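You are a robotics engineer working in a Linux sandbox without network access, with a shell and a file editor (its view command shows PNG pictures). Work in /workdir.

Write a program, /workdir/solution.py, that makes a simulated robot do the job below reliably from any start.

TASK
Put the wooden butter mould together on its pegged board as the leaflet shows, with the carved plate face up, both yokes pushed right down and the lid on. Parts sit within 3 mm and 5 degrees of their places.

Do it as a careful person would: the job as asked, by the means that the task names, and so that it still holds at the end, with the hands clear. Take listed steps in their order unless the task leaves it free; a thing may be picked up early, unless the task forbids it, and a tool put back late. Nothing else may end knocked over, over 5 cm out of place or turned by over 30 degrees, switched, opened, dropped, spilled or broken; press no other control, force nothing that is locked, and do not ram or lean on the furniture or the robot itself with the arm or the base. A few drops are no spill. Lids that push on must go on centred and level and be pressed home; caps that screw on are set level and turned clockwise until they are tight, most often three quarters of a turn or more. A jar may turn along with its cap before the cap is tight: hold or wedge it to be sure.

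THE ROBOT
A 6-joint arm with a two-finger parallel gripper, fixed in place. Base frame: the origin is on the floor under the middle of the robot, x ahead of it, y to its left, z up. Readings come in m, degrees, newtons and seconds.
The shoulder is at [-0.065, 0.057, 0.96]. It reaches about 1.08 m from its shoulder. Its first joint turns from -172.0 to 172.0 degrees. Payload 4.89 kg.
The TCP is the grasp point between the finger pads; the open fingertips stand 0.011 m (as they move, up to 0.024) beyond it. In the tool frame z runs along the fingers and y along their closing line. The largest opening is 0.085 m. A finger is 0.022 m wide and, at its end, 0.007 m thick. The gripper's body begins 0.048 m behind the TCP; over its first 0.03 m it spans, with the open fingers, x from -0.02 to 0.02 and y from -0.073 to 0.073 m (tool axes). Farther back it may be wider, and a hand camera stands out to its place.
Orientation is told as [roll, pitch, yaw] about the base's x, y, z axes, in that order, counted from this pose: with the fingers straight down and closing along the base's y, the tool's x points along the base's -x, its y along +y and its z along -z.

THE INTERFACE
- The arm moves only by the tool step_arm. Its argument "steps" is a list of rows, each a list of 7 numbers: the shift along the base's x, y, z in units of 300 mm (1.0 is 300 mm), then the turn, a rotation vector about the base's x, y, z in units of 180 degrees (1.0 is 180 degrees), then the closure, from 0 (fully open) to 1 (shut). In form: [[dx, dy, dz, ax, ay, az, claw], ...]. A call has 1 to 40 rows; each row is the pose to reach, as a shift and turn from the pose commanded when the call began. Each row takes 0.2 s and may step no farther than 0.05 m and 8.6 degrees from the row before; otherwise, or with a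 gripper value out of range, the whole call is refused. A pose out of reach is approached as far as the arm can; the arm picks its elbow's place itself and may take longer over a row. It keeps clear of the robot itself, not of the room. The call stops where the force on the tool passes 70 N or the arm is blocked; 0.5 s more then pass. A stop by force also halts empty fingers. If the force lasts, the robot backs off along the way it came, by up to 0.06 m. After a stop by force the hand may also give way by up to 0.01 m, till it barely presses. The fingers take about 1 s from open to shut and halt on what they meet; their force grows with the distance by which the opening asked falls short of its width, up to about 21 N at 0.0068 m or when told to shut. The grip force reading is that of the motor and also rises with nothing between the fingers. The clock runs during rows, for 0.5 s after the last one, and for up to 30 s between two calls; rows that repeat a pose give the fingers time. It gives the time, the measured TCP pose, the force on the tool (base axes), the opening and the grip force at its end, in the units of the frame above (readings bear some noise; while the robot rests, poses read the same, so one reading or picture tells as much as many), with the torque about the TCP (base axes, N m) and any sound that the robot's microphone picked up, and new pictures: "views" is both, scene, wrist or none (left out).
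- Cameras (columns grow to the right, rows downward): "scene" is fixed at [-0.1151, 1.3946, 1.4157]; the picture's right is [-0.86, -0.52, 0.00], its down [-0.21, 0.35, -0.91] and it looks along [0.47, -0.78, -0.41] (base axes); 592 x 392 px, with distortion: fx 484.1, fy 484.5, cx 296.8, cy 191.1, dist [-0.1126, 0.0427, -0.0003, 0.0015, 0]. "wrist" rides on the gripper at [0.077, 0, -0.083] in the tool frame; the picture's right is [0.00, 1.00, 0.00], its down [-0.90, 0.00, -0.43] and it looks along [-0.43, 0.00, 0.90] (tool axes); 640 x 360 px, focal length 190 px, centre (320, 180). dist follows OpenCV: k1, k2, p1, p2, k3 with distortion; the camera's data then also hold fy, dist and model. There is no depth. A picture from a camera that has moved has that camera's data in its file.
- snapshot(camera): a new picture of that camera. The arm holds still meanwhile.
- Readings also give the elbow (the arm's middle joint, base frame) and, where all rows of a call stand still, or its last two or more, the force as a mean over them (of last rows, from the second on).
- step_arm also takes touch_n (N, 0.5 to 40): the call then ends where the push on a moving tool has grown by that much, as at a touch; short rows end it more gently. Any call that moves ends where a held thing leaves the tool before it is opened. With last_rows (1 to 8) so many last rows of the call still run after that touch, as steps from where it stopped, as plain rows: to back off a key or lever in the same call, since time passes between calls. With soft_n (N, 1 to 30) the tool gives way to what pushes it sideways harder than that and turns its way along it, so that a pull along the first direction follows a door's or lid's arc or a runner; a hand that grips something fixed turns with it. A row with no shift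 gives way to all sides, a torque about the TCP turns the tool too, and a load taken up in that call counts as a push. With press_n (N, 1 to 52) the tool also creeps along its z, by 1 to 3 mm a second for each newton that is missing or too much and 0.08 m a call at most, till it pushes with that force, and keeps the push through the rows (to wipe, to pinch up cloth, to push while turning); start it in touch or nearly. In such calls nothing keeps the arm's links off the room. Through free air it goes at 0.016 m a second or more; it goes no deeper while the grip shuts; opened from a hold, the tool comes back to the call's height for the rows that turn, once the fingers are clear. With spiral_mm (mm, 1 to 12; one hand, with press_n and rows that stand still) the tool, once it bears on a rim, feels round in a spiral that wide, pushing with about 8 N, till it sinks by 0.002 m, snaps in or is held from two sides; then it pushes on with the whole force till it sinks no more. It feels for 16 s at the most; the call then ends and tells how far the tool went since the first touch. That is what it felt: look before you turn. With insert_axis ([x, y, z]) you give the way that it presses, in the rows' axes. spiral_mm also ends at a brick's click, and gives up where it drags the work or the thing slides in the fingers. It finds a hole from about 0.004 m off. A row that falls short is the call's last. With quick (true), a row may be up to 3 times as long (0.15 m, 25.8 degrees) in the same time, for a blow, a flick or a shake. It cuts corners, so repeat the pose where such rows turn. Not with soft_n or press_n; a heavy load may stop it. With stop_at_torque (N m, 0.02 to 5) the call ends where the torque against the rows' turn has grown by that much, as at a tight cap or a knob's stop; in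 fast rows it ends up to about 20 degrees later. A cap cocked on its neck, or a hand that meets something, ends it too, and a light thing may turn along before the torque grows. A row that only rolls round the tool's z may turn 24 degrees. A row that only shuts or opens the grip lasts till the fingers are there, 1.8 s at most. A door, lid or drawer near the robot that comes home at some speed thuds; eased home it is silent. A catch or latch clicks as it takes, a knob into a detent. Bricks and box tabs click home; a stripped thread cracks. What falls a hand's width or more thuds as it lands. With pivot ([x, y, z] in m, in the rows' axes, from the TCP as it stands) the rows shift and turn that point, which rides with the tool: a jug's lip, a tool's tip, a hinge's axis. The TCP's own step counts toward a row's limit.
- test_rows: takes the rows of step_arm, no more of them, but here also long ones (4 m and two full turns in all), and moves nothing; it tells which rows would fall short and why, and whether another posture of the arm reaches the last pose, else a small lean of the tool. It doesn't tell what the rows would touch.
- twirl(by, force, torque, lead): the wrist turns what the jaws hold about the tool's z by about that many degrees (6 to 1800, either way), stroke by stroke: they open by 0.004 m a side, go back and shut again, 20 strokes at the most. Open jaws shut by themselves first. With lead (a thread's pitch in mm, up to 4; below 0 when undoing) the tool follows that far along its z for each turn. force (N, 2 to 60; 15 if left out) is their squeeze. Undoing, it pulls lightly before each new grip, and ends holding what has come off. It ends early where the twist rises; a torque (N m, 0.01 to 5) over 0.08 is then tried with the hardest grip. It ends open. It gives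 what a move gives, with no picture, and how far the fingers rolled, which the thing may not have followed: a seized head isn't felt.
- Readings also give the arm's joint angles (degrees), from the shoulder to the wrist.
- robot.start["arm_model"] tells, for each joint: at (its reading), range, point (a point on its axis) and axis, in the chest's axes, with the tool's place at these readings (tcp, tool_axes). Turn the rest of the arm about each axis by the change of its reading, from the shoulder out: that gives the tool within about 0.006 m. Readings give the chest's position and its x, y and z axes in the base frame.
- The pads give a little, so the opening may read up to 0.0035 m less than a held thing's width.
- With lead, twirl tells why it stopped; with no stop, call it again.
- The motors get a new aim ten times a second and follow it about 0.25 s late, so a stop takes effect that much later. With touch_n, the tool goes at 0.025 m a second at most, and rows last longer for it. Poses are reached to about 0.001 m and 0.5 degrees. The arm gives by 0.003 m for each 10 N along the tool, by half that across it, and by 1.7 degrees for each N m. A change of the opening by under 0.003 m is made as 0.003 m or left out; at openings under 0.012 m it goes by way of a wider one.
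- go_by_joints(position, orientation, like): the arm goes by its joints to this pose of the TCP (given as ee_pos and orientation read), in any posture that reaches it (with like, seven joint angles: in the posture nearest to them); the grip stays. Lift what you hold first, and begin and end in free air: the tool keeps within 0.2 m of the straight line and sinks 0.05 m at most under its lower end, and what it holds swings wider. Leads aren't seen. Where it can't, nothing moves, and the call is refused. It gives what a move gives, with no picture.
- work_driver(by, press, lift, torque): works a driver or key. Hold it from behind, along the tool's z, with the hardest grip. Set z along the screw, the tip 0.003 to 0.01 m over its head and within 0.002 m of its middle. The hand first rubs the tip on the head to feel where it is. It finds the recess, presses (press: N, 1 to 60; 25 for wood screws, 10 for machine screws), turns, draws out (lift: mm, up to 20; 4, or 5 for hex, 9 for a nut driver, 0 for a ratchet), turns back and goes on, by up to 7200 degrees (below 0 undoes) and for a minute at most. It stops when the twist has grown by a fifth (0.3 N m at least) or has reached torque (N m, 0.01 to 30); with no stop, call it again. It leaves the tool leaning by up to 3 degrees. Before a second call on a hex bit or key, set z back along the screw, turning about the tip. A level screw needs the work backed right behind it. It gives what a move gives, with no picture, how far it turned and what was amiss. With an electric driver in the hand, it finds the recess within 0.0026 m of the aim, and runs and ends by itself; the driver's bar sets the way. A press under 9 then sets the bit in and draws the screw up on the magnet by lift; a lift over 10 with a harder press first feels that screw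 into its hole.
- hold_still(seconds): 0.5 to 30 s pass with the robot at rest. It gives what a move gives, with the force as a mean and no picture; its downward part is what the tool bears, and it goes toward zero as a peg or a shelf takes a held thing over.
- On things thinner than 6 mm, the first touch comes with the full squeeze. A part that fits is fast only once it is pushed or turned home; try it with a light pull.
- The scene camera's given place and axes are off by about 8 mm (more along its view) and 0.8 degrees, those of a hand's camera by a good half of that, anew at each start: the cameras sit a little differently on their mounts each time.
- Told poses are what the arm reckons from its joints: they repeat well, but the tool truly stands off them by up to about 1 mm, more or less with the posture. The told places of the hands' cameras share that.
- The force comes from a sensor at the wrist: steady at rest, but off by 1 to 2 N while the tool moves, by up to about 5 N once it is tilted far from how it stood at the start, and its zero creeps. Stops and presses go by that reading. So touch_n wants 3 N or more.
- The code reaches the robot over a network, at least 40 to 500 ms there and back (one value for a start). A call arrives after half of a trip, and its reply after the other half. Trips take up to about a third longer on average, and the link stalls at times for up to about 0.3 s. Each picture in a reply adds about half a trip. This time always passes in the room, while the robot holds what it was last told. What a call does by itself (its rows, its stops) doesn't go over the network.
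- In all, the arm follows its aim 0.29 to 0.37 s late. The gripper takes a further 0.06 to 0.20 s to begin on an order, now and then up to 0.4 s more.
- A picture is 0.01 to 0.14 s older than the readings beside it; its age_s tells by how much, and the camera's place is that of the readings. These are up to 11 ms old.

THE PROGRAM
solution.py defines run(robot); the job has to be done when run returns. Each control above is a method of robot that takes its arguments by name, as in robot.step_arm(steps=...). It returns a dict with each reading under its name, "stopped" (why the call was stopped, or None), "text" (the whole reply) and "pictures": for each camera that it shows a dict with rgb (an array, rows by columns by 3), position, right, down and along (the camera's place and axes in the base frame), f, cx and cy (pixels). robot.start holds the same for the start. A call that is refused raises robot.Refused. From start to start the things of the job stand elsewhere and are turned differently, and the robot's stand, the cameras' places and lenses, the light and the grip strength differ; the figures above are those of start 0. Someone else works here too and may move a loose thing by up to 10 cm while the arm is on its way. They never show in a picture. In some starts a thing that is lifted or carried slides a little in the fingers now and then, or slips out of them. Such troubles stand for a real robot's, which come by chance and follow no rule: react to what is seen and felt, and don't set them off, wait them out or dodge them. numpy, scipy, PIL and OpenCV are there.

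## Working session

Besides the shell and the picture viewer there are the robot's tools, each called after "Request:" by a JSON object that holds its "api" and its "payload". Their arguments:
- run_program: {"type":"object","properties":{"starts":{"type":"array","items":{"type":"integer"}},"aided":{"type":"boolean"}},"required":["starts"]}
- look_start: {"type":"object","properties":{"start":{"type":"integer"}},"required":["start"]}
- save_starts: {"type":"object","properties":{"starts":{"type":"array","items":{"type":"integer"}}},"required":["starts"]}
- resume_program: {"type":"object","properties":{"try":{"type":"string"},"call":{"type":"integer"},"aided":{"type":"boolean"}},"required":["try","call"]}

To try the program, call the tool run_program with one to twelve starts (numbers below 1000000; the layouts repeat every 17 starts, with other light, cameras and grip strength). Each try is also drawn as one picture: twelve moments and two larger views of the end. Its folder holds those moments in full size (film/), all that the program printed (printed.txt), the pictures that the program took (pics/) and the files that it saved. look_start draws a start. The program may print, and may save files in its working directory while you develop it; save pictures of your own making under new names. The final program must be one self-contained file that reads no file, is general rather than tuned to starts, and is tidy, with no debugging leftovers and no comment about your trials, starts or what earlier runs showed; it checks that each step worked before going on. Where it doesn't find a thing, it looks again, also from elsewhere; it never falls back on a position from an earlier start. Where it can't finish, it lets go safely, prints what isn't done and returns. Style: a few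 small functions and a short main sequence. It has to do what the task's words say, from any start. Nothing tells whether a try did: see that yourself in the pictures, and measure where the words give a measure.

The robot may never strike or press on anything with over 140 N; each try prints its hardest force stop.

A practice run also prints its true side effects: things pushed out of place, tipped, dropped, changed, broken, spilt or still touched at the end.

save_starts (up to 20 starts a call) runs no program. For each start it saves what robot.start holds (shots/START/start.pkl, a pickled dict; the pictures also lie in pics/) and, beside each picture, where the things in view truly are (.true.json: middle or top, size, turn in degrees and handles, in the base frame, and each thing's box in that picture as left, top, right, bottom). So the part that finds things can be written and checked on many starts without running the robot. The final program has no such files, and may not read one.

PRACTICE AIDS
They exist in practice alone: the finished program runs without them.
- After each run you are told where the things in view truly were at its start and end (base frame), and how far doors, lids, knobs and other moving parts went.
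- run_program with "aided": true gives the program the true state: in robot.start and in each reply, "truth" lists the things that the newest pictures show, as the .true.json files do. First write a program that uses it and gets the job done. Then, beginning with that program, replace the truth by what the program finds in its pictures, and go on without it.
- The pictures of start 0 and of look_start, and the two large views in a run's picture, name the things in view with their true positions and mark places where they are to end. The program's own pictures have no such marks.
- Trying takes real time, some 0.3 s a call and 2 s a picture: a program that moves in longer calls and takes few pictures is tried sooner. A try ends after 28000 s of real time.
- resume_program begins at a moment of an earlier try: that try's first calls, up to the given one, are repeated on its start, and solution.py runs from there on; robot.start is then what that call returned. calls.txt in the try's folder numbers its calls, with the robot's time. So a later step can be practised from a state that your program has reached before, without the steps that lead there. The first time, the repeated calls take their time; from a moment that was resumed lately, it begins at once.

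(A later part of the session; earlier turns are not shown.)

Request:
{"api": "run_program", "payload": {"starts": [67,68,69,70,71,72,73,74,75,76,77,78]}}

```text
start 67: the program ran to its end; ended at 671 s after 350 calls; force stops 0; side effects: none; picture: runs/049_start67/film.png
truly, at the start (base frame, m): mould board middle [0.673, 0.197, 0.755], turned -141.0 degrees; carved plate middle [0.754, -0.25, 0.748], turned 29.0 degrees; long mould side middle [0.765, 0.522, 0.786], turned -107.0 degrees; short mould end middle [0.79, -0.024, 0.781], turned -83.0 degrees; locking yoke middle [0.587, 0.473, 0.759], turned 10.0 degrees; long mould side middle [0.82, 0.504, 0.786], turned 73.0 degrees; short mould end middle [0.797, -0.081, 0.781], turned -83.0 degrees; locking yoke middle [0.663, 0.415, 0.759], turned 8.0 degrees; mould lid middle [0.612, -0.094, 0.765], turned -161.0 degrees; short draining holder middle [0.793, -0.052, 0.751], turned -83.0 degrees
truly, at the end (base frame, m): mould board middle [0.674, 0.197, 0.755], turned -142.0 degrees; long mould side middle [0.654, 0.224, 0.788], turned -142.0 degrees; short mould end middle [0.619, 0.153, 0.793], turned -142.0 degrees; locking yoke middle [0.601, 0.139, 0.819], turned -142.0 degrees; long mould side middle [0.696, 0.171, 0.788], turned 38.0 degrees; locking yoke middle [0.749, 0.255, 0.819], turned -142.0 degrees; mould lid middle [0.675, 0.198, 0.837], turned -142.0 degrees; butter mould leaflet middle [0.99, 0.108, 0.873], turned -85.0 degrees; short draining holder middle [0.793, -0.052, 0.751], turned -83.0 degrees; long draining holder middle [0.792, 0.513, 0.751], turned -107.0 degrees
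Setback: the arm was stopped in row 2: the held thing left the tool; the commanded pose is now the measured one.
The butter mould is assembled.

start 68: the program ran to its end; ended at 767 s after 380 calls; force stops 0; side effects: none; picture: runs/049_start68/film.png
truly, at the start (base frame, m): mould board middle [0.48, 0.317, 0.755], turned 48.0 degrees; carved plate middle [0.816, -0.12, 0.748], turned -146.0 degrees; long mould side middle [0.697, 0.573, 0.786], turned -104.0 degrees; short mould end middle [0.748, 0.17, 0.781], turned -116.0 degrees; locking yoke middle [0.434, 0.603, 0.759], turned -166.0 degrees; long mould side middle [0.753, 0.559, 0.786], turned 76.0 degrees; short mould end middle [0.723, 0.118, 0.781], turned -116.0 degrees; locking yoke middle [0.521, 0.543, 0.759], turned -132.0 degrees; mould lid middle [0.556, -0.006, 0.765], turned 3.0 degrees
truly, at the end (base frame, m): mould board middle [0.48, 0.317, 0.755], turned 48.0 degrees; long mould side middle [0.455, 0.34, 0.788], turned -132.0 degrees; short mould end middle [0.528, 0.37, 0.793], turned -132.0 degrees; locking yoke middle [0.418, 0.248, 0.819], turned 48.0 degrees; long mould side middle [0.506, 0.295, 0.788], turned 48.0 degrees; locking yoke middle [0.544, 0.388, 0.819], turned -132.0 degrees; mould lid middle [0.481, 0.317, 0.837], turned 48.0 degrees; short draining holder middle [0.735, 0.144, 0.751], turned -116.0 degrees; long draining holder middle [0.725, 0.566, 0.751], turned -104.0 degrees
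Setback: the arm was stopped in row 8: the held thing left the tool; the commanded pose is now the measured one.
Setback: the arm was stopped in row 1: the held thing left the tool; the commanded pose is now the measured one.
Setback: the arm was stopped in row 5: the held thing left the tool; the commanded pose is now the measured one.
The butter mould is assembled.

start 69: the program ran to its end; ended at 544 s after 301 calls; force stops 0; side effects: none; picture: runs/049_start69/film.png
truly, at the start (base frame, m): mould board middle [0.564, 0.219, 0.755], turned -11.0 degrees; carved plate middle [0.658, -0.104, 0.748], turned 38.0 degrees; long mould side middle [0.683, 0.532, 0.786], turned -89.0 degrees; short mould end middle [0.684, 0.066, 0.781], turned -103.0 degrees; locking yoke middle [0.812, 0.592, 0.759], turned -1.0 degrees; long mould side middle [0.741, 0.533, 0.786], turned 91.0 degrees; short mould end middle [0.671, 0.01, 0.781], turned -103.0 degrees; locking yoke middle [0.563, 0.41, 0.759], turned -159.0 degrees; mould lid middle [0.38, -0.006, 0.765], turned -110.0 degrees
truly, at the end (base frame, m): mould board middle [0.565, 0.22, 0.755], turned -11.0 degrees; long mould side middle [0.571, 0.254, 0.788], turned 169.0 degrees; short mould end middle [0.634, 0.207, 0.793], turned -10.0 degrees; locking yoke middle [0.657, 0.202, 0.819], turned -11.0 degrees; long mould side middle [0.559, 0.186, 0.788], turned -11.0 degrees; locking yoke middle [0.472, 0.238, 0.819], turned 170.0 degrees; mould lid middle [0.564, 0.221, 0.837], turned -11.0 degrees; short draining holder middle [0.677, 0.038, 0.751], turned -103.0 degrees; long draining holder middle [0.712, 0.532, 0.751], turned -89.0 degrees
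The butter mould is assembled.

start 70: the program ran to its end; ended at 807 s after 433 calls; force stops 0; side effects: none; picture: runs/049_start70/film.png
truly, at the start (base frame, m): mould board middle [0.526, 0.165, 0.755], turned 4.0 degrees; carved plate middle [0.933, -0.067, 0.748], turned 121.0 degrees; long mould side middle [0.731, 0.4, 0.786], turned -103.0 degrees; short mould end middle [0.775, -0.007, 0.781], turned -86.0 degrees; locking yoke middle [0.607, 0.578, 0.759], turned -124.0 degrees; long mould side middle [0.787, 0.387, 0.786], turned 77.0 degrees; short mould end middle [0.779, -0.065, 0.781], turned -86.0 degrees; locking yoke middle [0.571, 0.358, 0.759], turned -113.0 degrees; mould lid middle [0.619, -0.05, 0.765], turned -83.0 degrees; short draining holder middle [0.777, -0.036, 0.751], turned -86.0 degrees
truly, at the end (base frame, m): mould board middle [0.527, 0.163, 0.755], turned 3.0 degrees; long mould side middle [0.525, 0.196, 0.788], turned -177.0 degrees; locking yoke middle [0.621, 0.168, 0.819], turned 3.0 degrees; long mould side middle [0.529, 0.129, 0.788], turned 3.0 degrees; locking yoke middle [0.433, 0.157, 0.819], turned 3.0 degrees; mould lid middle [0.527, 0.162, 0.837], turned 3.0 degrees; short draining holder middle [0.777, -0.036, 0.751], turned -86.0 degrees; long draining holder middle [0.759, 0.394, 0.751], turned -103.0 degrees
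Setback: the arm was stopped in row 5: the held thing left the tool; the commanded pose is now the measured one.
Setback: the end does not go in.
Setback: the arm was stopped in row 10: the held thing left the tool; the commanded pose is now the measured one.
The butter mould is assembled.

start 71: the program ran to its end; ended at 557 s after 303 calls; force stops 0; side effects: none; picture: runs/049_start71/film.png
truly, at the start (base frame, m): mould board middle [0.665, 0.108, 0.755], turned 100.0 degrees; carved plate middle [0.766, -0.317, 0.748], turned -15.0 degrees; long mould side middle [0.814, 0.318, 0.786], turned -100.0 degrees; short mould end middle [0.867, -0.023, 0.781], turned -91.0 degrees; locking yoke middle [0.629, 0.464, 0.759], turned 35.0 degrees; long mould side middle [0.871, 0.307, 0.786], turned 80.0 degrees; short mould end middle [0.866, -0.081, 0.781], turned -91.0 degrees; locking yoke middle [0.553, 0.362, 0.759], turned 109.0 degrees; mould lid middle [0.708, -0.184, 0.765], turned -165.0 degrees; long draining holder middle [0.842, 0.313, 0.751], turned -100.0 degrees
truly, at the end (base frame, m): mould board middle [0.665, 0.108, 0.755], turned 100.0 degrees; long mould side middle [0.699, 0.113, 0.788], turned 100.0 degrees; short mould end middle [0.653, 0.178, 0.793], turned -80.0 degrees; locking yoke middle [0.681, 0.015, 0.819], turned 100.0 degrees; long mould side middle [0.631, 0.101, 0.788], turned -80.0 degrees; locking yoke middle [0.649, 0.199, 0.819], turned 100.0 degrees; mould lid middle [0.665, 0.107, 0.837], turned 100.0 degrees; short draining holder middle [0.867, -0.052, 0.751], turned -91.0 degrees; long draining holder middle [0.842, 0.313, 0.751], turned -100.0 degrees; butter mould leaflet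 middle [1.055, 0.058, 0.873], turned -94.0 degrees
Setback: the plate is not clear of the fingers.
The butter mould is assembled.

start 72: the program ran to its end; ended at 802 s after 445 calls; force stops 0; side effects: none; picture: runs/049_start72/film.png
truly, at the start (base frame, m): mould board middle [0.749, 0.019, 0.755], turned 172.0 degrees; carved plate middle [0.743, -0.362, 0.748], turned 16.0 degrees; long mould side middle [0.806, 0.335, 0.786], turned -83.0 degrees; short mould end middle [0.824, -0.168, 0.781], turned -83.0 degrees; locking yoke middle [0.601, 0.48, 0.759], turned -77.0 degrees; long mould side middle [0.863, 0.342, 0.786], turned 97.0 degrees; short mould end middle [0.831, -0.226, 0.781], turned -83.0 degrees; locking yoke middle [0.509, 0.168, 0.759], turned 47.0 degrees; mould lid middle [0.587, -0.182, 0.765], turned -86.0 degrees
truly, at the end (base frame, m): mould board middle [0.747, 0.013, 0.755], turned 172.0 degrees; long mould side middle [0.751, 0.047, 0.788], turned 172.0 degrees; short mould end middle [0.676, 0.022, 0.793], turned 172.0 degrees; locking yoke middle [0.653, 0.026, 0.819], turned 172.0 degrees; long mould side middle [0.742, -0.021, 0.788], turned -8.0 degrees; locking yoke middle [0.839, 0.0, 0.819], turned -8.0 degrees; mould lid middle [0.746, 0.013, 0.837], turned -8.0 degrees; short draining holder middle [0.828, -0.197, 0.751], turned -83.0 degrees; butter mould leaflet middle [1.072, 0.102, 0.873], turned -78.0 degrees; long draining holder middle [0.834, 0.338, 0.751], turned -83.0 degrees
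Setback: the arm was stopped in row 1: the held thing left the tool; the commanded pose is now the measured one.
Setback: the arm was stopped in row 6: the held thing left the tool; the commanded pose is now the measured one.
Setback: the arm was stopped in row 5: the held thing left the tool; the commanded pose is now the measured one.
The butter mould is assembled.

start 73: the program ran to its end; ended at 588 s after 311 calls; force stops 0; side effects: none; picture: runs/049_start73/film.png
truly, at the start (base frame, m): mould board middle [0.67, 0.143, 0.755], turned 4.0 degrees; carved plate middle [0.639, -0.298, 0.748], turned -166.0 degrees; long mould side middle [0.765, 0.395, 0.786], turned -80.0 degrees; short mould end middle [0.745, -0.04, 0.781], turned -92.0 degrees; locking yoke middle [0.629, 0.516, 0.759], turned 100.0 degrees; long mould side middle [0.822, 0.405, 0.786], turned 100.0 degrees; short mould end middle [0.743, -0.098, 0.781], turned -92.0 degrees; locking yoke middle [0.614, 0.334, 0.759], turned 78.0 degrees; mould lid middle [0.582, -0.103, 0.765], turned -9.0 degrees; long draining holder middle [0.793, 0.4, 0.751], turned -80.0 degrees
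truly, at the end (base frame, m): mould board middle [0.669, 0.141, 0.755], turned 4.0 degrees; long mould side middle [0.668, 0.175, 0.788], turned -176.0 degrees; short mould end middle [0.599, 0.137, 0.793], turned -176.0 degrees; locking yoke middle [0.576, 0.134, 0.819], turned 4.0 degrees; long mould side middle [0.672, 0.107, 0.788], turned 4.0 degrees; locking yoke middle [0.763, 0.148, 0.819], turned 4.0 degrees; mould lid middle [0.67, 0.14, 0.837], turned 4.0 degrees; short draining holder middle [0.744, -0.069, 0.751], turned -92.0 degrees; long draining holder middle [0.793, 0.4, 0.751], turned -80.0 degrees; butter mould leaflet middle [1.03, 0.189, 0.873], turned -99.0 degrees
The butter mould is assembled.

start 74: the program ran to its end; ended at 651 s after 325 calls; force stops 0; side effects: none; picture: runs/049_start74/film.png
truly, at the start (base frame, m): mould board middle [0.508, 0.518, 0.755], turned 144.0 degrees; carved plate middle [0.763, 0.216, 0.748], turned -96.0 degrees; long mould side middle [0.279, 0.75, 0.786], turned -43.0 degrees; short mould end middle [0.694, 0.435, 0.781], turned -51.0 degrees; locking yoke middle [0.148, 0.662, 0.759], turned -31.0 degrees; long mould side middle [0.319, 0.792, 0.786], turned 137.0 degrees; short mould end middle [0.73, 0.39, 0.781], turned -51.0 degrees; locking yoke middle [0.285, 0.452, 0.759], turned 57.0 degrees; mould lid middle [0.535, 0.249, 0.765], turned 141.0 degrees; short draining holder middle [0.712, 0.413, 0.751], turned -51.0 degrees
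truly, at the end (base frame, m): mould board middle [0.508, 0.519, 0.755], turned 144.0 degrees; long mould side middle [0.528, 0.546, 0.788], turned 144.0 degrees; short mould end middle [0.451, 0.561, 0.793], turned -36.0 degrees; locking yoke middle [0.432, 0.574, 0.819], turned -36.0 degrees; long mould side middle [0.488, 0.491, 0.788], turned -36.0 degrees; locking yoke middle [0.584, 0.463, 0.819], turned 143.0 degrees; mould lid middle [0.509, 0.519, 0.837], turned 144.0 degrees; short draining holder middle [0.712, 0.413, 0.751], turned -51.0 degrees; butter mould leaflet middle [0.746, 0.688, 0.873], turned -56.0 degrees; long draining holder middle [0.299, 0.771, 0.751], turned -43.0 degrees
Setback: the lid does not lie as it did.
The butter mould is assembled.

start 75: the program ran to its end; ended at 554 s after 306 calls; force stops 0; side effects: none; picture: runs/049_start75/film.png
truly, at the start (base frame, m): mould board middle [0.56, -0.268, 0.755], turned -19.0 degrees; carved plate middle [0.8, -0.702, 0.748], turned -101.0 degrees; long mould side middle [0.709, -0.024, 0.786], turned -89.0 degrees; short mould end middle [0.724, -0.425, 0.781], turned -84.0 degrees; locking yoke middle [0.592, 0.109, 0.759], turned 92.0 degrees; long mould side middle [0.767, -0.023, 0.786], turned 91.0 degrees; short mould end middle [0.731, -0.482, 0.781], turned -84.0 degrees; locking yoke middle [0.562, -0.012, 0.759], turned -90.0 degrees; mould lid middle [0.477, -0.492, 0.765], turned -47.0 degrees
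truly, at the end (base frame, m): mould board middle [0.559, -0.273, 0.755], turned -20.0 degrees; long mould side middle [0.547, -0.305, 0.788], turned -20.0 degrees; locking yoke middle [0.47, -0.241, 0.819], turned -20.0 degrees; long mould side middle [0.57, -0.24, 0.788], turned 160.0 degrees; locking yoke middle [0.647, -0.305, 0.819], turned 160.0 degrees; mould lid middle [0.559, -0.273, 0.837], turned -20.0 degrees; short draining holder middle [0.728, -0.453, 0.751], turned -84.0 degrees; long draining holder middle [0.738, -0.023, 0.751], turned -89.0 degrees; butter mould leaflet middle [0.976, -0.343, 0.873], turned -101.0 degrees
The butter mould is assembled.

start 76: the program ran to its end; ended at 515 s after 283 calls; force stops 0; side effects: none; picture: runs/049_start76/film.png
truly, at the start (base frame, m): mould board middle [0.723, -0.072, 0.755], turned 15.0 degrees; carved plate middle [0.76, -0.396, 0.748], turned 74.0 degrees; long mould side middle [0.804, 0.244, 0.786], turned -76.0 degrees; short mould end middle [0.768, -0.221, 0.781], turned -89.0 degrees; locking yoke middle [0.576, 0.229, 0.759], turned 103.0 degrees; long mould side middle [0.86, 0.257, 0.786], turned 104.0 degrees; short mould end middle [0.769, -0.279, 0.781], turned -89.0 degrees; locking yoke middle [0.663, 0.12, 0.759], turned 39.0 degrees; mould lid middle [0.492, -0.328, 0.765], turned -103.0 degrees; short draining holder middle [0.769, -0.25, 0.751], turned -89.0 degrees
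truly, at the end (base frame, m): mould board middle [0.724, -0.072, 0.755], turned 14.0 degrees; long mould side middle [0.733, -0.105, 0.788], turned 14.0 degrees; locking yoke middle [0.634, -0.095, 0.819], turned 14.0 degrees; long mould side middle [0.716, -0.039, 0.788], turned -166.0 degrees; locking yoke middle [0.816, -0.048, 0.819], turned 14.0 degrees; mould lid middle [0.725, -0.071, 0.837], turned 14.0 degrees; short draining holder middle [0.769, -0.25, 0.751], turned -89.0 degrees; long draining holder middle [0.832, 0.251, 0.751], turned -76.0 degrees; butter mould leaflet middle [1.085, -0.081, 0.873], turned -86.0 degrees
The butter mould is assembled.

start 77: the program ran to its end; ended at 616 s after 291 calls; force stops 0; side effects: none; picture: runs/049_start77/film.png
truly, at the start (base frame, m): mould board middle [0.565, 0.238, 0.755], turned 160.0 degrees; carved plate middle [0.647, -0.227, 0.748], turned 173.0 degrees; long mould side middle [0.692, 0.558, 0.786], turned -93.0 degrees; short mould end middle [0.802, 0.059, 0.781], turned -130.0 degrees; locking yoke middle [0.427, 0.486, 0.759], turned 27.0 degrees; long mould side middle [0.75, 0.555, 0.786], turned 87.0 degrees; short mould end middle [0.765, 0.014, 0.781], turned -130.0 degrees; locking yoke middle [0.589, 0.508, 0.759], turned 11.0 degrees; mould lid middle [0.602, 0.03, 0.765], turned -3.0 degrees; long draining holder middle [0.721, 0.557, 0.751], turned -93.0 degrees
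truly, at the end (base frame, m): mould board middle [0.566, 0.239, 0.755], turned 160.0 degrees; long mould side middle [0.579, 0.271, 0.788], turned 160.0 degrees; locking yoke middle [0.655, 0.207, 0.819], turned -20.0 degrees; long mould side middle [0.555, 0.207, 0.788], turned -20.0 degrees; short mould end middle [0.5, 0.264, 0.793], turned -20.0 degrees; locking yoke middle [0.478, 0.271, 0.819], turned -20.0 degrees; mould lid middle [0.566, 0.238, 0.837], turned -20.0 degrees; short draining holder middle [0.783, 0.037, 0.751], turned -130.0 degrees; long draining holder middle [0.721, 0.557, 0.751], turned -93.0 degrees
The butter mould is assembled.

start 78: the program ran to its end; ended at 519 s after 287 calls; force stops 0; side effects: none; picture: runs/049_start78/film.png
truly, at the start (base frame, m): mould board middle [0.574, 0.249, 0.755], turned -39.0 degrees; carved plate middle [0.747, -0.181, 0.748], turned 163.0 degrees; long mould side middle [0.709, 0.553, 0.786], turned -110.0 degrees; short mould end middle [0.745, 0.073, 0.781], turned -83.0 degrees; locking yoke middle [0.477, 0.558, 0.759], turned 11.0 degrees; long mould side middle [0.763, 0.533, 0.786], turned 70.0 degrees; short mould end middle [0.752, 0.016, 0.781], turned -83.0 degrees; locking yoke middle [0.522, 0.453, 0.759], turned -62.0 degrees; mould lid middle [0.599, -0.016, 0.765], turned 139.0 degrees; short draining holder middle [0.748, 0.044, 0.751], turned -83.0 degrees
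truly, at the end (base frame, m): mould board middle [0.575, 0.251, 0.755], turned -38.0 degrees; long mould side middle [0.596, 0.277, 0.788], turned 142.0 degrees; short mould end middle [0.519, 0.295, 0.793], turned -39.0 degrees; locking yoke middle [0.648, 0.192, 0.819], turned -39.0 degrees; long mould side middle [0.553, 0.225, 0.788], turned -39.0 degrees; locking yoke middle [0.501, 0.31, 0.819], turned -39.0 degrees; mould lid middle [0.574, 0.251, 0.837], turned 141.0 degrees; short draining holder middle [0.748, 0.044, 0.751], turned -83.0 degrees; butter mould leaflet middle [0.954, 0.195, 0.873], turned -93.0 degrees; long draining holder middle [0.736, 0.543, 0.751], turned -110.0 degrees
The butter mould is assembled.
```

```bash
cd /workdir; cat dev/chk.py; ls runs/049_start67
```

```text
"""Paste 'truly, at the end' lines on stdin: offsets of the parts from their places."""
import sys,re,numpy as np
W={'carved plate':(0,0,.770),'long mould side':(0,.034,.788),'short mould end':(.071,0,.793),'locking yoke':(.094,0,.819),'mould lid':(0,0,.837)}
for l in sys.stdin:
    T=[(n.strip(),np.array(eval(p)),float(a)) for n,p,a in re.findall(r'([a-z ]+) middle (\[[^\]]*\]), turned (-?[\d.]+)',l)]
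    if not T: continue
    _,c,a=T[0]; r=np.radians(a); R=np.array([[np.cos(r),np.sin(r),0],[-np.sin(r),np.cos(r),0],[0,0,1]])
    print(l[:3],[(n.split()[-1],round(float(np.linalg.norm(np.abs(R@(p-c*[1,1,0]))-W[n]))*1e3,1),round((b-a+45)%90-45)) for n,p,b in T if n in W])
calls.txt
film
film.png
pics
printed.txt
solution.py
```

```bash
cd /workdir; python3 dev/chk.py <<'EOF'
67 mould board middle [0.674, 0.197, 0.755], turned -142.0 degrees; long mould side middle [0.654, 0.224, 0.788], turned -142.0 degrees; short mould end middle [0.619, 0.153, 0.793], turned -142.0 degrees; locking yoke middle [0.601, 0.139, 0.819], turned -142.0 degrees; long mould side middle [0.696, 0.171, 0.788], turned 38.0 degrees; locking yoke middle [0.749, 0.255, 0.819], turned -142.0 degrees; mould lid middle [0.675, 0.198, 0.837], turned -142.0 degrees
68 mould board middle [0.48, 0.317, 0.755], turned 48.0 degrees; long mould side middle [0.455, 0.34, 0.788], turned -132.0 degrees; short mould end middle [0.528, 0.37, 0.793], turned -132.0 degrees; locking yoke middle [0.418, 0.248, 0.819], turned 48.0 degrees; long mould side middle [0.506, 0.295, 0.788], turned 48.0 degrees; locking yoke middle [0.544, 0.388, 0.819], turned -132.0 degrees; mould lid middle [0.481, 0.317, 0.837], turned 48.0 degrees
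69 mould board middle [0.565, 0.22, 0.755], turned -11.0 degrees; long mould side middle [0.571, 0.254, 0.788], turned 169.0 degrees; short mould end middle [0.634, 0.207, 0.793], turned -10.0 degrees; locking yoke middle [0.657, 0.202, 0.819], turned -11.0 degrees; long mould side middle [0.559, 0.186, 0.788], turned -11.0 degrees; locking yoke middle [0.472, 0.238, 0.819], turned 170.0 degrees; mould lid middle [0.564, 0.221, 0.837], turned -11.0 degrees
70 mould board middle [0.527, 0.163, 0.755], turned 3.0 degrees; long mould side middle [0.525, 0.196, 0.788], turned -177.0 degrees; locking yoke middle [0.621, 0.168, 0.819], turned 3.0 degrees; long mould side middle [0.529, 0.129, 0.788], turned 3.0 degrees; locking yoke middle [0.433, 0.157, 0.819], turned 3.0 degrees; mould lid middle [0.527, 0.162, 0.837], turned 3.0 degrees
71 mould board middle [0.665, 0.108, 0.755], turned 100.0 degrees; long mould side middle [0.699, 0.113, 0.788], turned 100.0 degrees; short mould end middle [0.653, 0.178, 0.793], turned -80.0 degrees; locking yoke middle [0.681, 0.015, 0.819], turned 100.0 degrees; long mould side middle [0.631, 0.101, 0.788], turned -80.0 degrees; locking yoke middle [0.649, 0.199, 0.819], turned 100.0 degrees; mould lid middle [0.665, 0.107, 0.837], turned 100.0 degrees
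72 mould board middle [0.747, 0.013, 0.755], turned 172.0 degrees; long mould side middle [0.751, 0.047, 0.788], turned 172.0 degrees; short mould end middle [0.676, 0.022, 0.793], turned 172.0 degrees; locking yoke middle [0.653, 0.026, 0.819], turned 172.0 degrees; long mould side middle [0.742, -0.021, 0.788], turned -8.0 degrees; locking yoke middle [0.839, 0.0, 0.819], turned -8.0 degrees; mould lid middle [0.746, 0.013, 0.837], turned -8.0 degrees
73 mould board middle [0.669, 0.141, 0.755], turned 4.0 degrees; long mould side middle [0.668, 0.175, 0.788], turned -176.0 degrees; short mould end middle [0.599, 0.137, 0.793], turned -176.0 degrees; locking yoke middle [0.576, 0.134, 0.819], turned 4.0 degrees; long mould side middle [0.672, 0.107, 0.788], turned 4.0 degrees; locking yoke middle [0.763, 0.148, 0.819], turned 4.0 degrees; mould lid middle [0.67, 0.14, 0.837], turned 4.0 degrees
74 mould board middle [0.508, 0.519, 0.755], turned 144.0 degrees; long mould side middle [0.528, 0.546, 0.788], turned 144.0 degrees; short mould end middle [0.451, 0.561, 0.793], turned -36.0 degrees; locking yoke middle [0.432, 0.574, 0.819], turned -36.0 degrees; long mould side middle [0.488, 0.491, 0.788], turned -36.0 degrees; locking yoke middle [0.584, 0.463, 0.819], turned 143.0 degrees; mould lid middle [0.509, 0.519, 0.837], turned 144.0 degrees
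75 mould board middle [0.559, -0.273, 0.755], turned -20.0 degrees; long mould side middle [0.547, -0.305, 0.788], turned -20.0 degrees; locking yoke middle [0.47, -0.241, 0.819], turned -20.0 degrees; long mould side middle [0.57, -0.24, 0.788], turned 160.0 degrees; locking yoke middle [0.647, -0.305, 0.819], turned 160.0 degrees; mould lid middle [0.559, -0.273, 0.837], turned -20.0 degrees
76 mould board middle [0.724, -0.072, 0.755], turned 14.0 degrees; long mould side middle [0.733, -0.105, 0.788], turned 14.0 degrees; locking yoke middle [0.634, -0.095, 0.819], turned 14.0 degrees; long mould side middle [0.716, -0.039, 0.788], turned -166.0 degrees; locking yoke middle [0.816, -0.048, 0.819], turned 14.0 degrees; mould lid middle [0.725, -0.071, 0.837], turned 14.0 degrees
77 mould board middle [0.566, 0.239, 0.755], turned 160.0 degrees; long mould side middle [0.579, 0.271, 0.788], turned 160.0 degrees; locking yoke middle [0.655, 0.207, 0.819], turned -20.0 degrees; long mould side middle [0.555, 0.207, 0.788], turned -20.0 degrees; short mould end middle [0.5, 0.264, 0.793], turned -20.0 degrees; locking yoke middle [0.478, 0.271, 0.819], turned -20.0 degrees; mould lid middle [0.566, 0.238, 0.837], turned -20.0 degrees
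78 mould board middle [0.575, 0.251, 0.755], turned -38.0 degrees; long mould side middle [0.596, 0.277, 0.788], turned 142.0 degrees; short mould end middle [0.519, 0.295, 0.793], turned -39.0 degrees; locking yoke middle [0.648, 0.192, 0.819], turned -39.0 degrees; long mould side middle [0.553, 0.225, 0.788], turned -39.0 degrees; locking yoke middle [0.501, 0.31, 0.819], turned -39.0 degrees; mould lid middle [0.574, 0.251, 0.837], turned 141.0 degrees
EOF
ls runs/049_start69/pics | grep wrist.png | tail -14 | tr '\n' ' '; tail -50 runs/049_start69/calls.txt | cut -c1-110
```

```text
67  [('side', 1.0, 0), ('end', 1.0, 0), ('yoke', 1.1, 0), ('side', 1.3, 0), ('yoke', 0.9, 0), ('lid', 1.4, 0)]
68  [('side', 0.4, 0), ('end', 0.5, 0), ('yoke', 1.2, 0), ('side', 1.0, 0), ('yoke', 1.6, 0), ('lid', 1.0, 0)]
69  [('side', 0.8, 0), ('end', 0.9, 1), ('yoke', 0.3, 0), ('side', 0.8, 0), ('yoke', 0.7, 1), ('lid', 1.4, 0)]
70  [('side', 1.0, 0), ('yoke', 0.2, 0), ('side', 0.2, 0), ('yoke', 1.1, 0), ('lid', 1.0, 0)]
71  [('side', 1.0, 0), ('end', 0.3, 0), ('yoke', 0.5, 0), ('side', 1.2, 0), ('yoke', 1.6, 0), ('lid', 1.0, 0)]
72  [('side', 0.8, 0), ('end', 1.1, 0), ('yoke', 0.9, 0), ('side', 0.4, 0), ('yoke', 1.1, 0), ('lid', 1.0, 0)]
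73  [('side', 1.4, 0), ('end', 1.3, 0), ('yoke', 0.9, 0), ('side', 0.6, 0), ('yoke', 0.5, 0), ('lid', 1.4, 0)]
74  [('side', 0.5, 0), ('end', 0.5, 0), ('yoke', 0.3, 0), ('side', 0.5, 0), ('yoke', 0.7, -1), ('lid', 1.0, 0)]
75  [('side', 0.4, 0), ('yoke', 0.7, 0), ('side', 1.2, 0), ('yoke', 0.4, 0), ('lid', 0.0, 0)]
76  [('side', 0.8, 0), ('yoke', 1.2, 0), ('side', 0.2, 0), ('yoke', 1.5, 0), ('lid', 1.4, 0)]
77  [('side', 1.4, 0), ('yoke', 0.7, 0), ('side', 0.6, 0), ('end', 1.0, 0), ('yoke', 0.4, 0), ('lid', 1.0, 0)]
78  [('side', 0.8, 0), ('end', 0.3, -1), ('yoke', 1.6, -1), ('side', 1.3, -1), ('yoke', 1.1, -1), ('lid', 1.0, -1)]
275_wrist.png 278_wrist.png 284_wrist.png 286_wrist.png 288_wrist.png 306_wrist.png 308_wrist.png 311_wrist.png 314_wrist.png 321_wrist.png 323_wrist.png 325_wrist.png 340_wrist.png 342_wrist.png 252 451.6 s step_arm
253 452.9 s step_arm
254 454.3 s step_arm
255 456.7 s step_arm
256 463.7 s step_arm
257 465.3 s step_arm
258 467.2 s step_arm
259 468.9 s step_arm
260 470.1 s step_arm
261 472.9 s step_arm
262 474.6 s step_arm
263 477.1 s step_arm
264 479.3 s step_arm
265 479.4 s snapshot
266 483.9 s step_arm
267 484.1 s snapshot
268 486.7 s step_arm
269 491.3 s step_arm
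270 491.4 s snapshot
271 492.5 s step_arm
272 495.2 s step_arm
273 495.4 s snapshot
274 496.4 s step_arm
275 498.6 s step_arm
276 499.9 s step_arm
277 501.0 s step_arm
278 505.8 s step_arm
279 506.0 s snapshot
280 508.3 s step_arm
281 508.4 s snapshot
282 510.5 s step_arm
283 510.7 s snapshot
284 512.5 s step_arm
285 514.1 s step_arm
286 515.4 s step_arm
287 516.8 s step_arm
288 519.1 s step_arm
289 520.9 s step_arm
290 522.8 s step_arm
291 524.7 s step_arm
292 525.9 s step_arm
293 528.6 s step_arm
294 530.4 s step_arm
295 532.9 s step_arm
296 535.0 s step_arm
297 535.2 s snapshot
298 539.6 s step_arm
299 540.0 s snapshot
300 542.8 s step_arm
301 544.2 s step_arm
```

View /workdir/runs/049_start70/film.png

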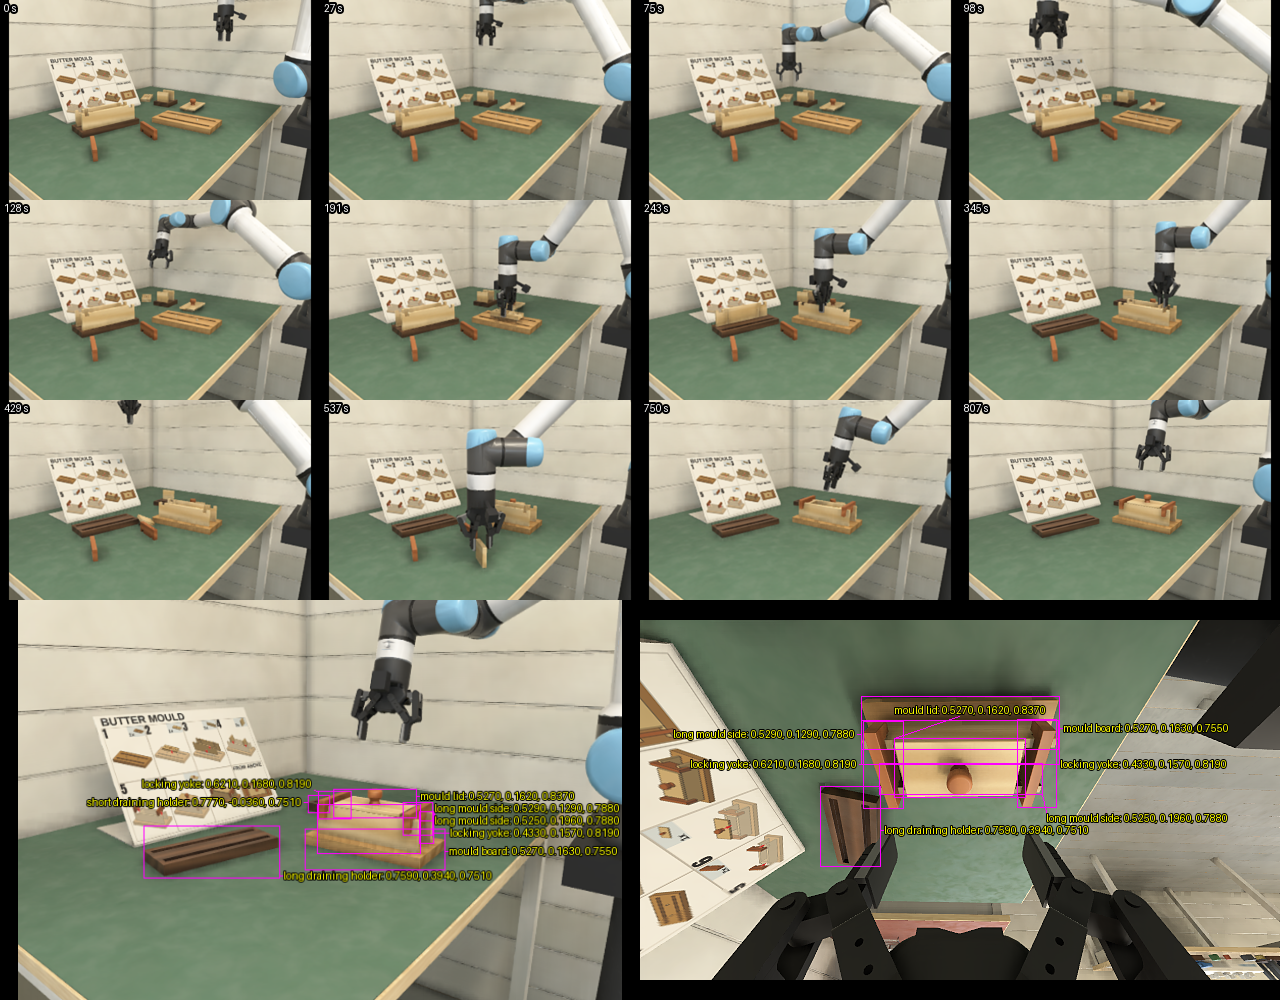

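```bash
cd /workdir; cat > dev/inside.py <<'EOF'
import glob,sys,cv2,numpy as np
tiles=[]
for a in sys.argv[1:]:
    d,_,k=a.partition(':'); k=int(k or 8)
    fs=sorted(glob.glob(d+'/pics/*_wrist.png'),key=lambda f:int(f.split('/')[-1].split('_')[0]))
    for f in (fs[-k-1],fs[-k]):
        im=cv2.resize(cv2.imread(f)[10:210,190:450],None,fx=1.25,fy=1.25,interpolation=cv2.INTER_CUBIC)
        cv2.putText(im,d.split('start')[1],(4,18),0,0.6,(0,0,255),2); tiles.append(im)
while len(tiles)%4: tiles.append(tiles[0]*0)
cv2.imwrite('m0.png',np.vstack([np.hstack(tiles[i:i+4]) for i in range(0,len(tiles),4)]))
EOF
python3 dev/inside.py runs/049_start6[789] runs/049_start7[0-2]; cp m0.png m1.png; python3 dev/inside.py runs/049_start7[3-8]
```

```text
(no output)
```

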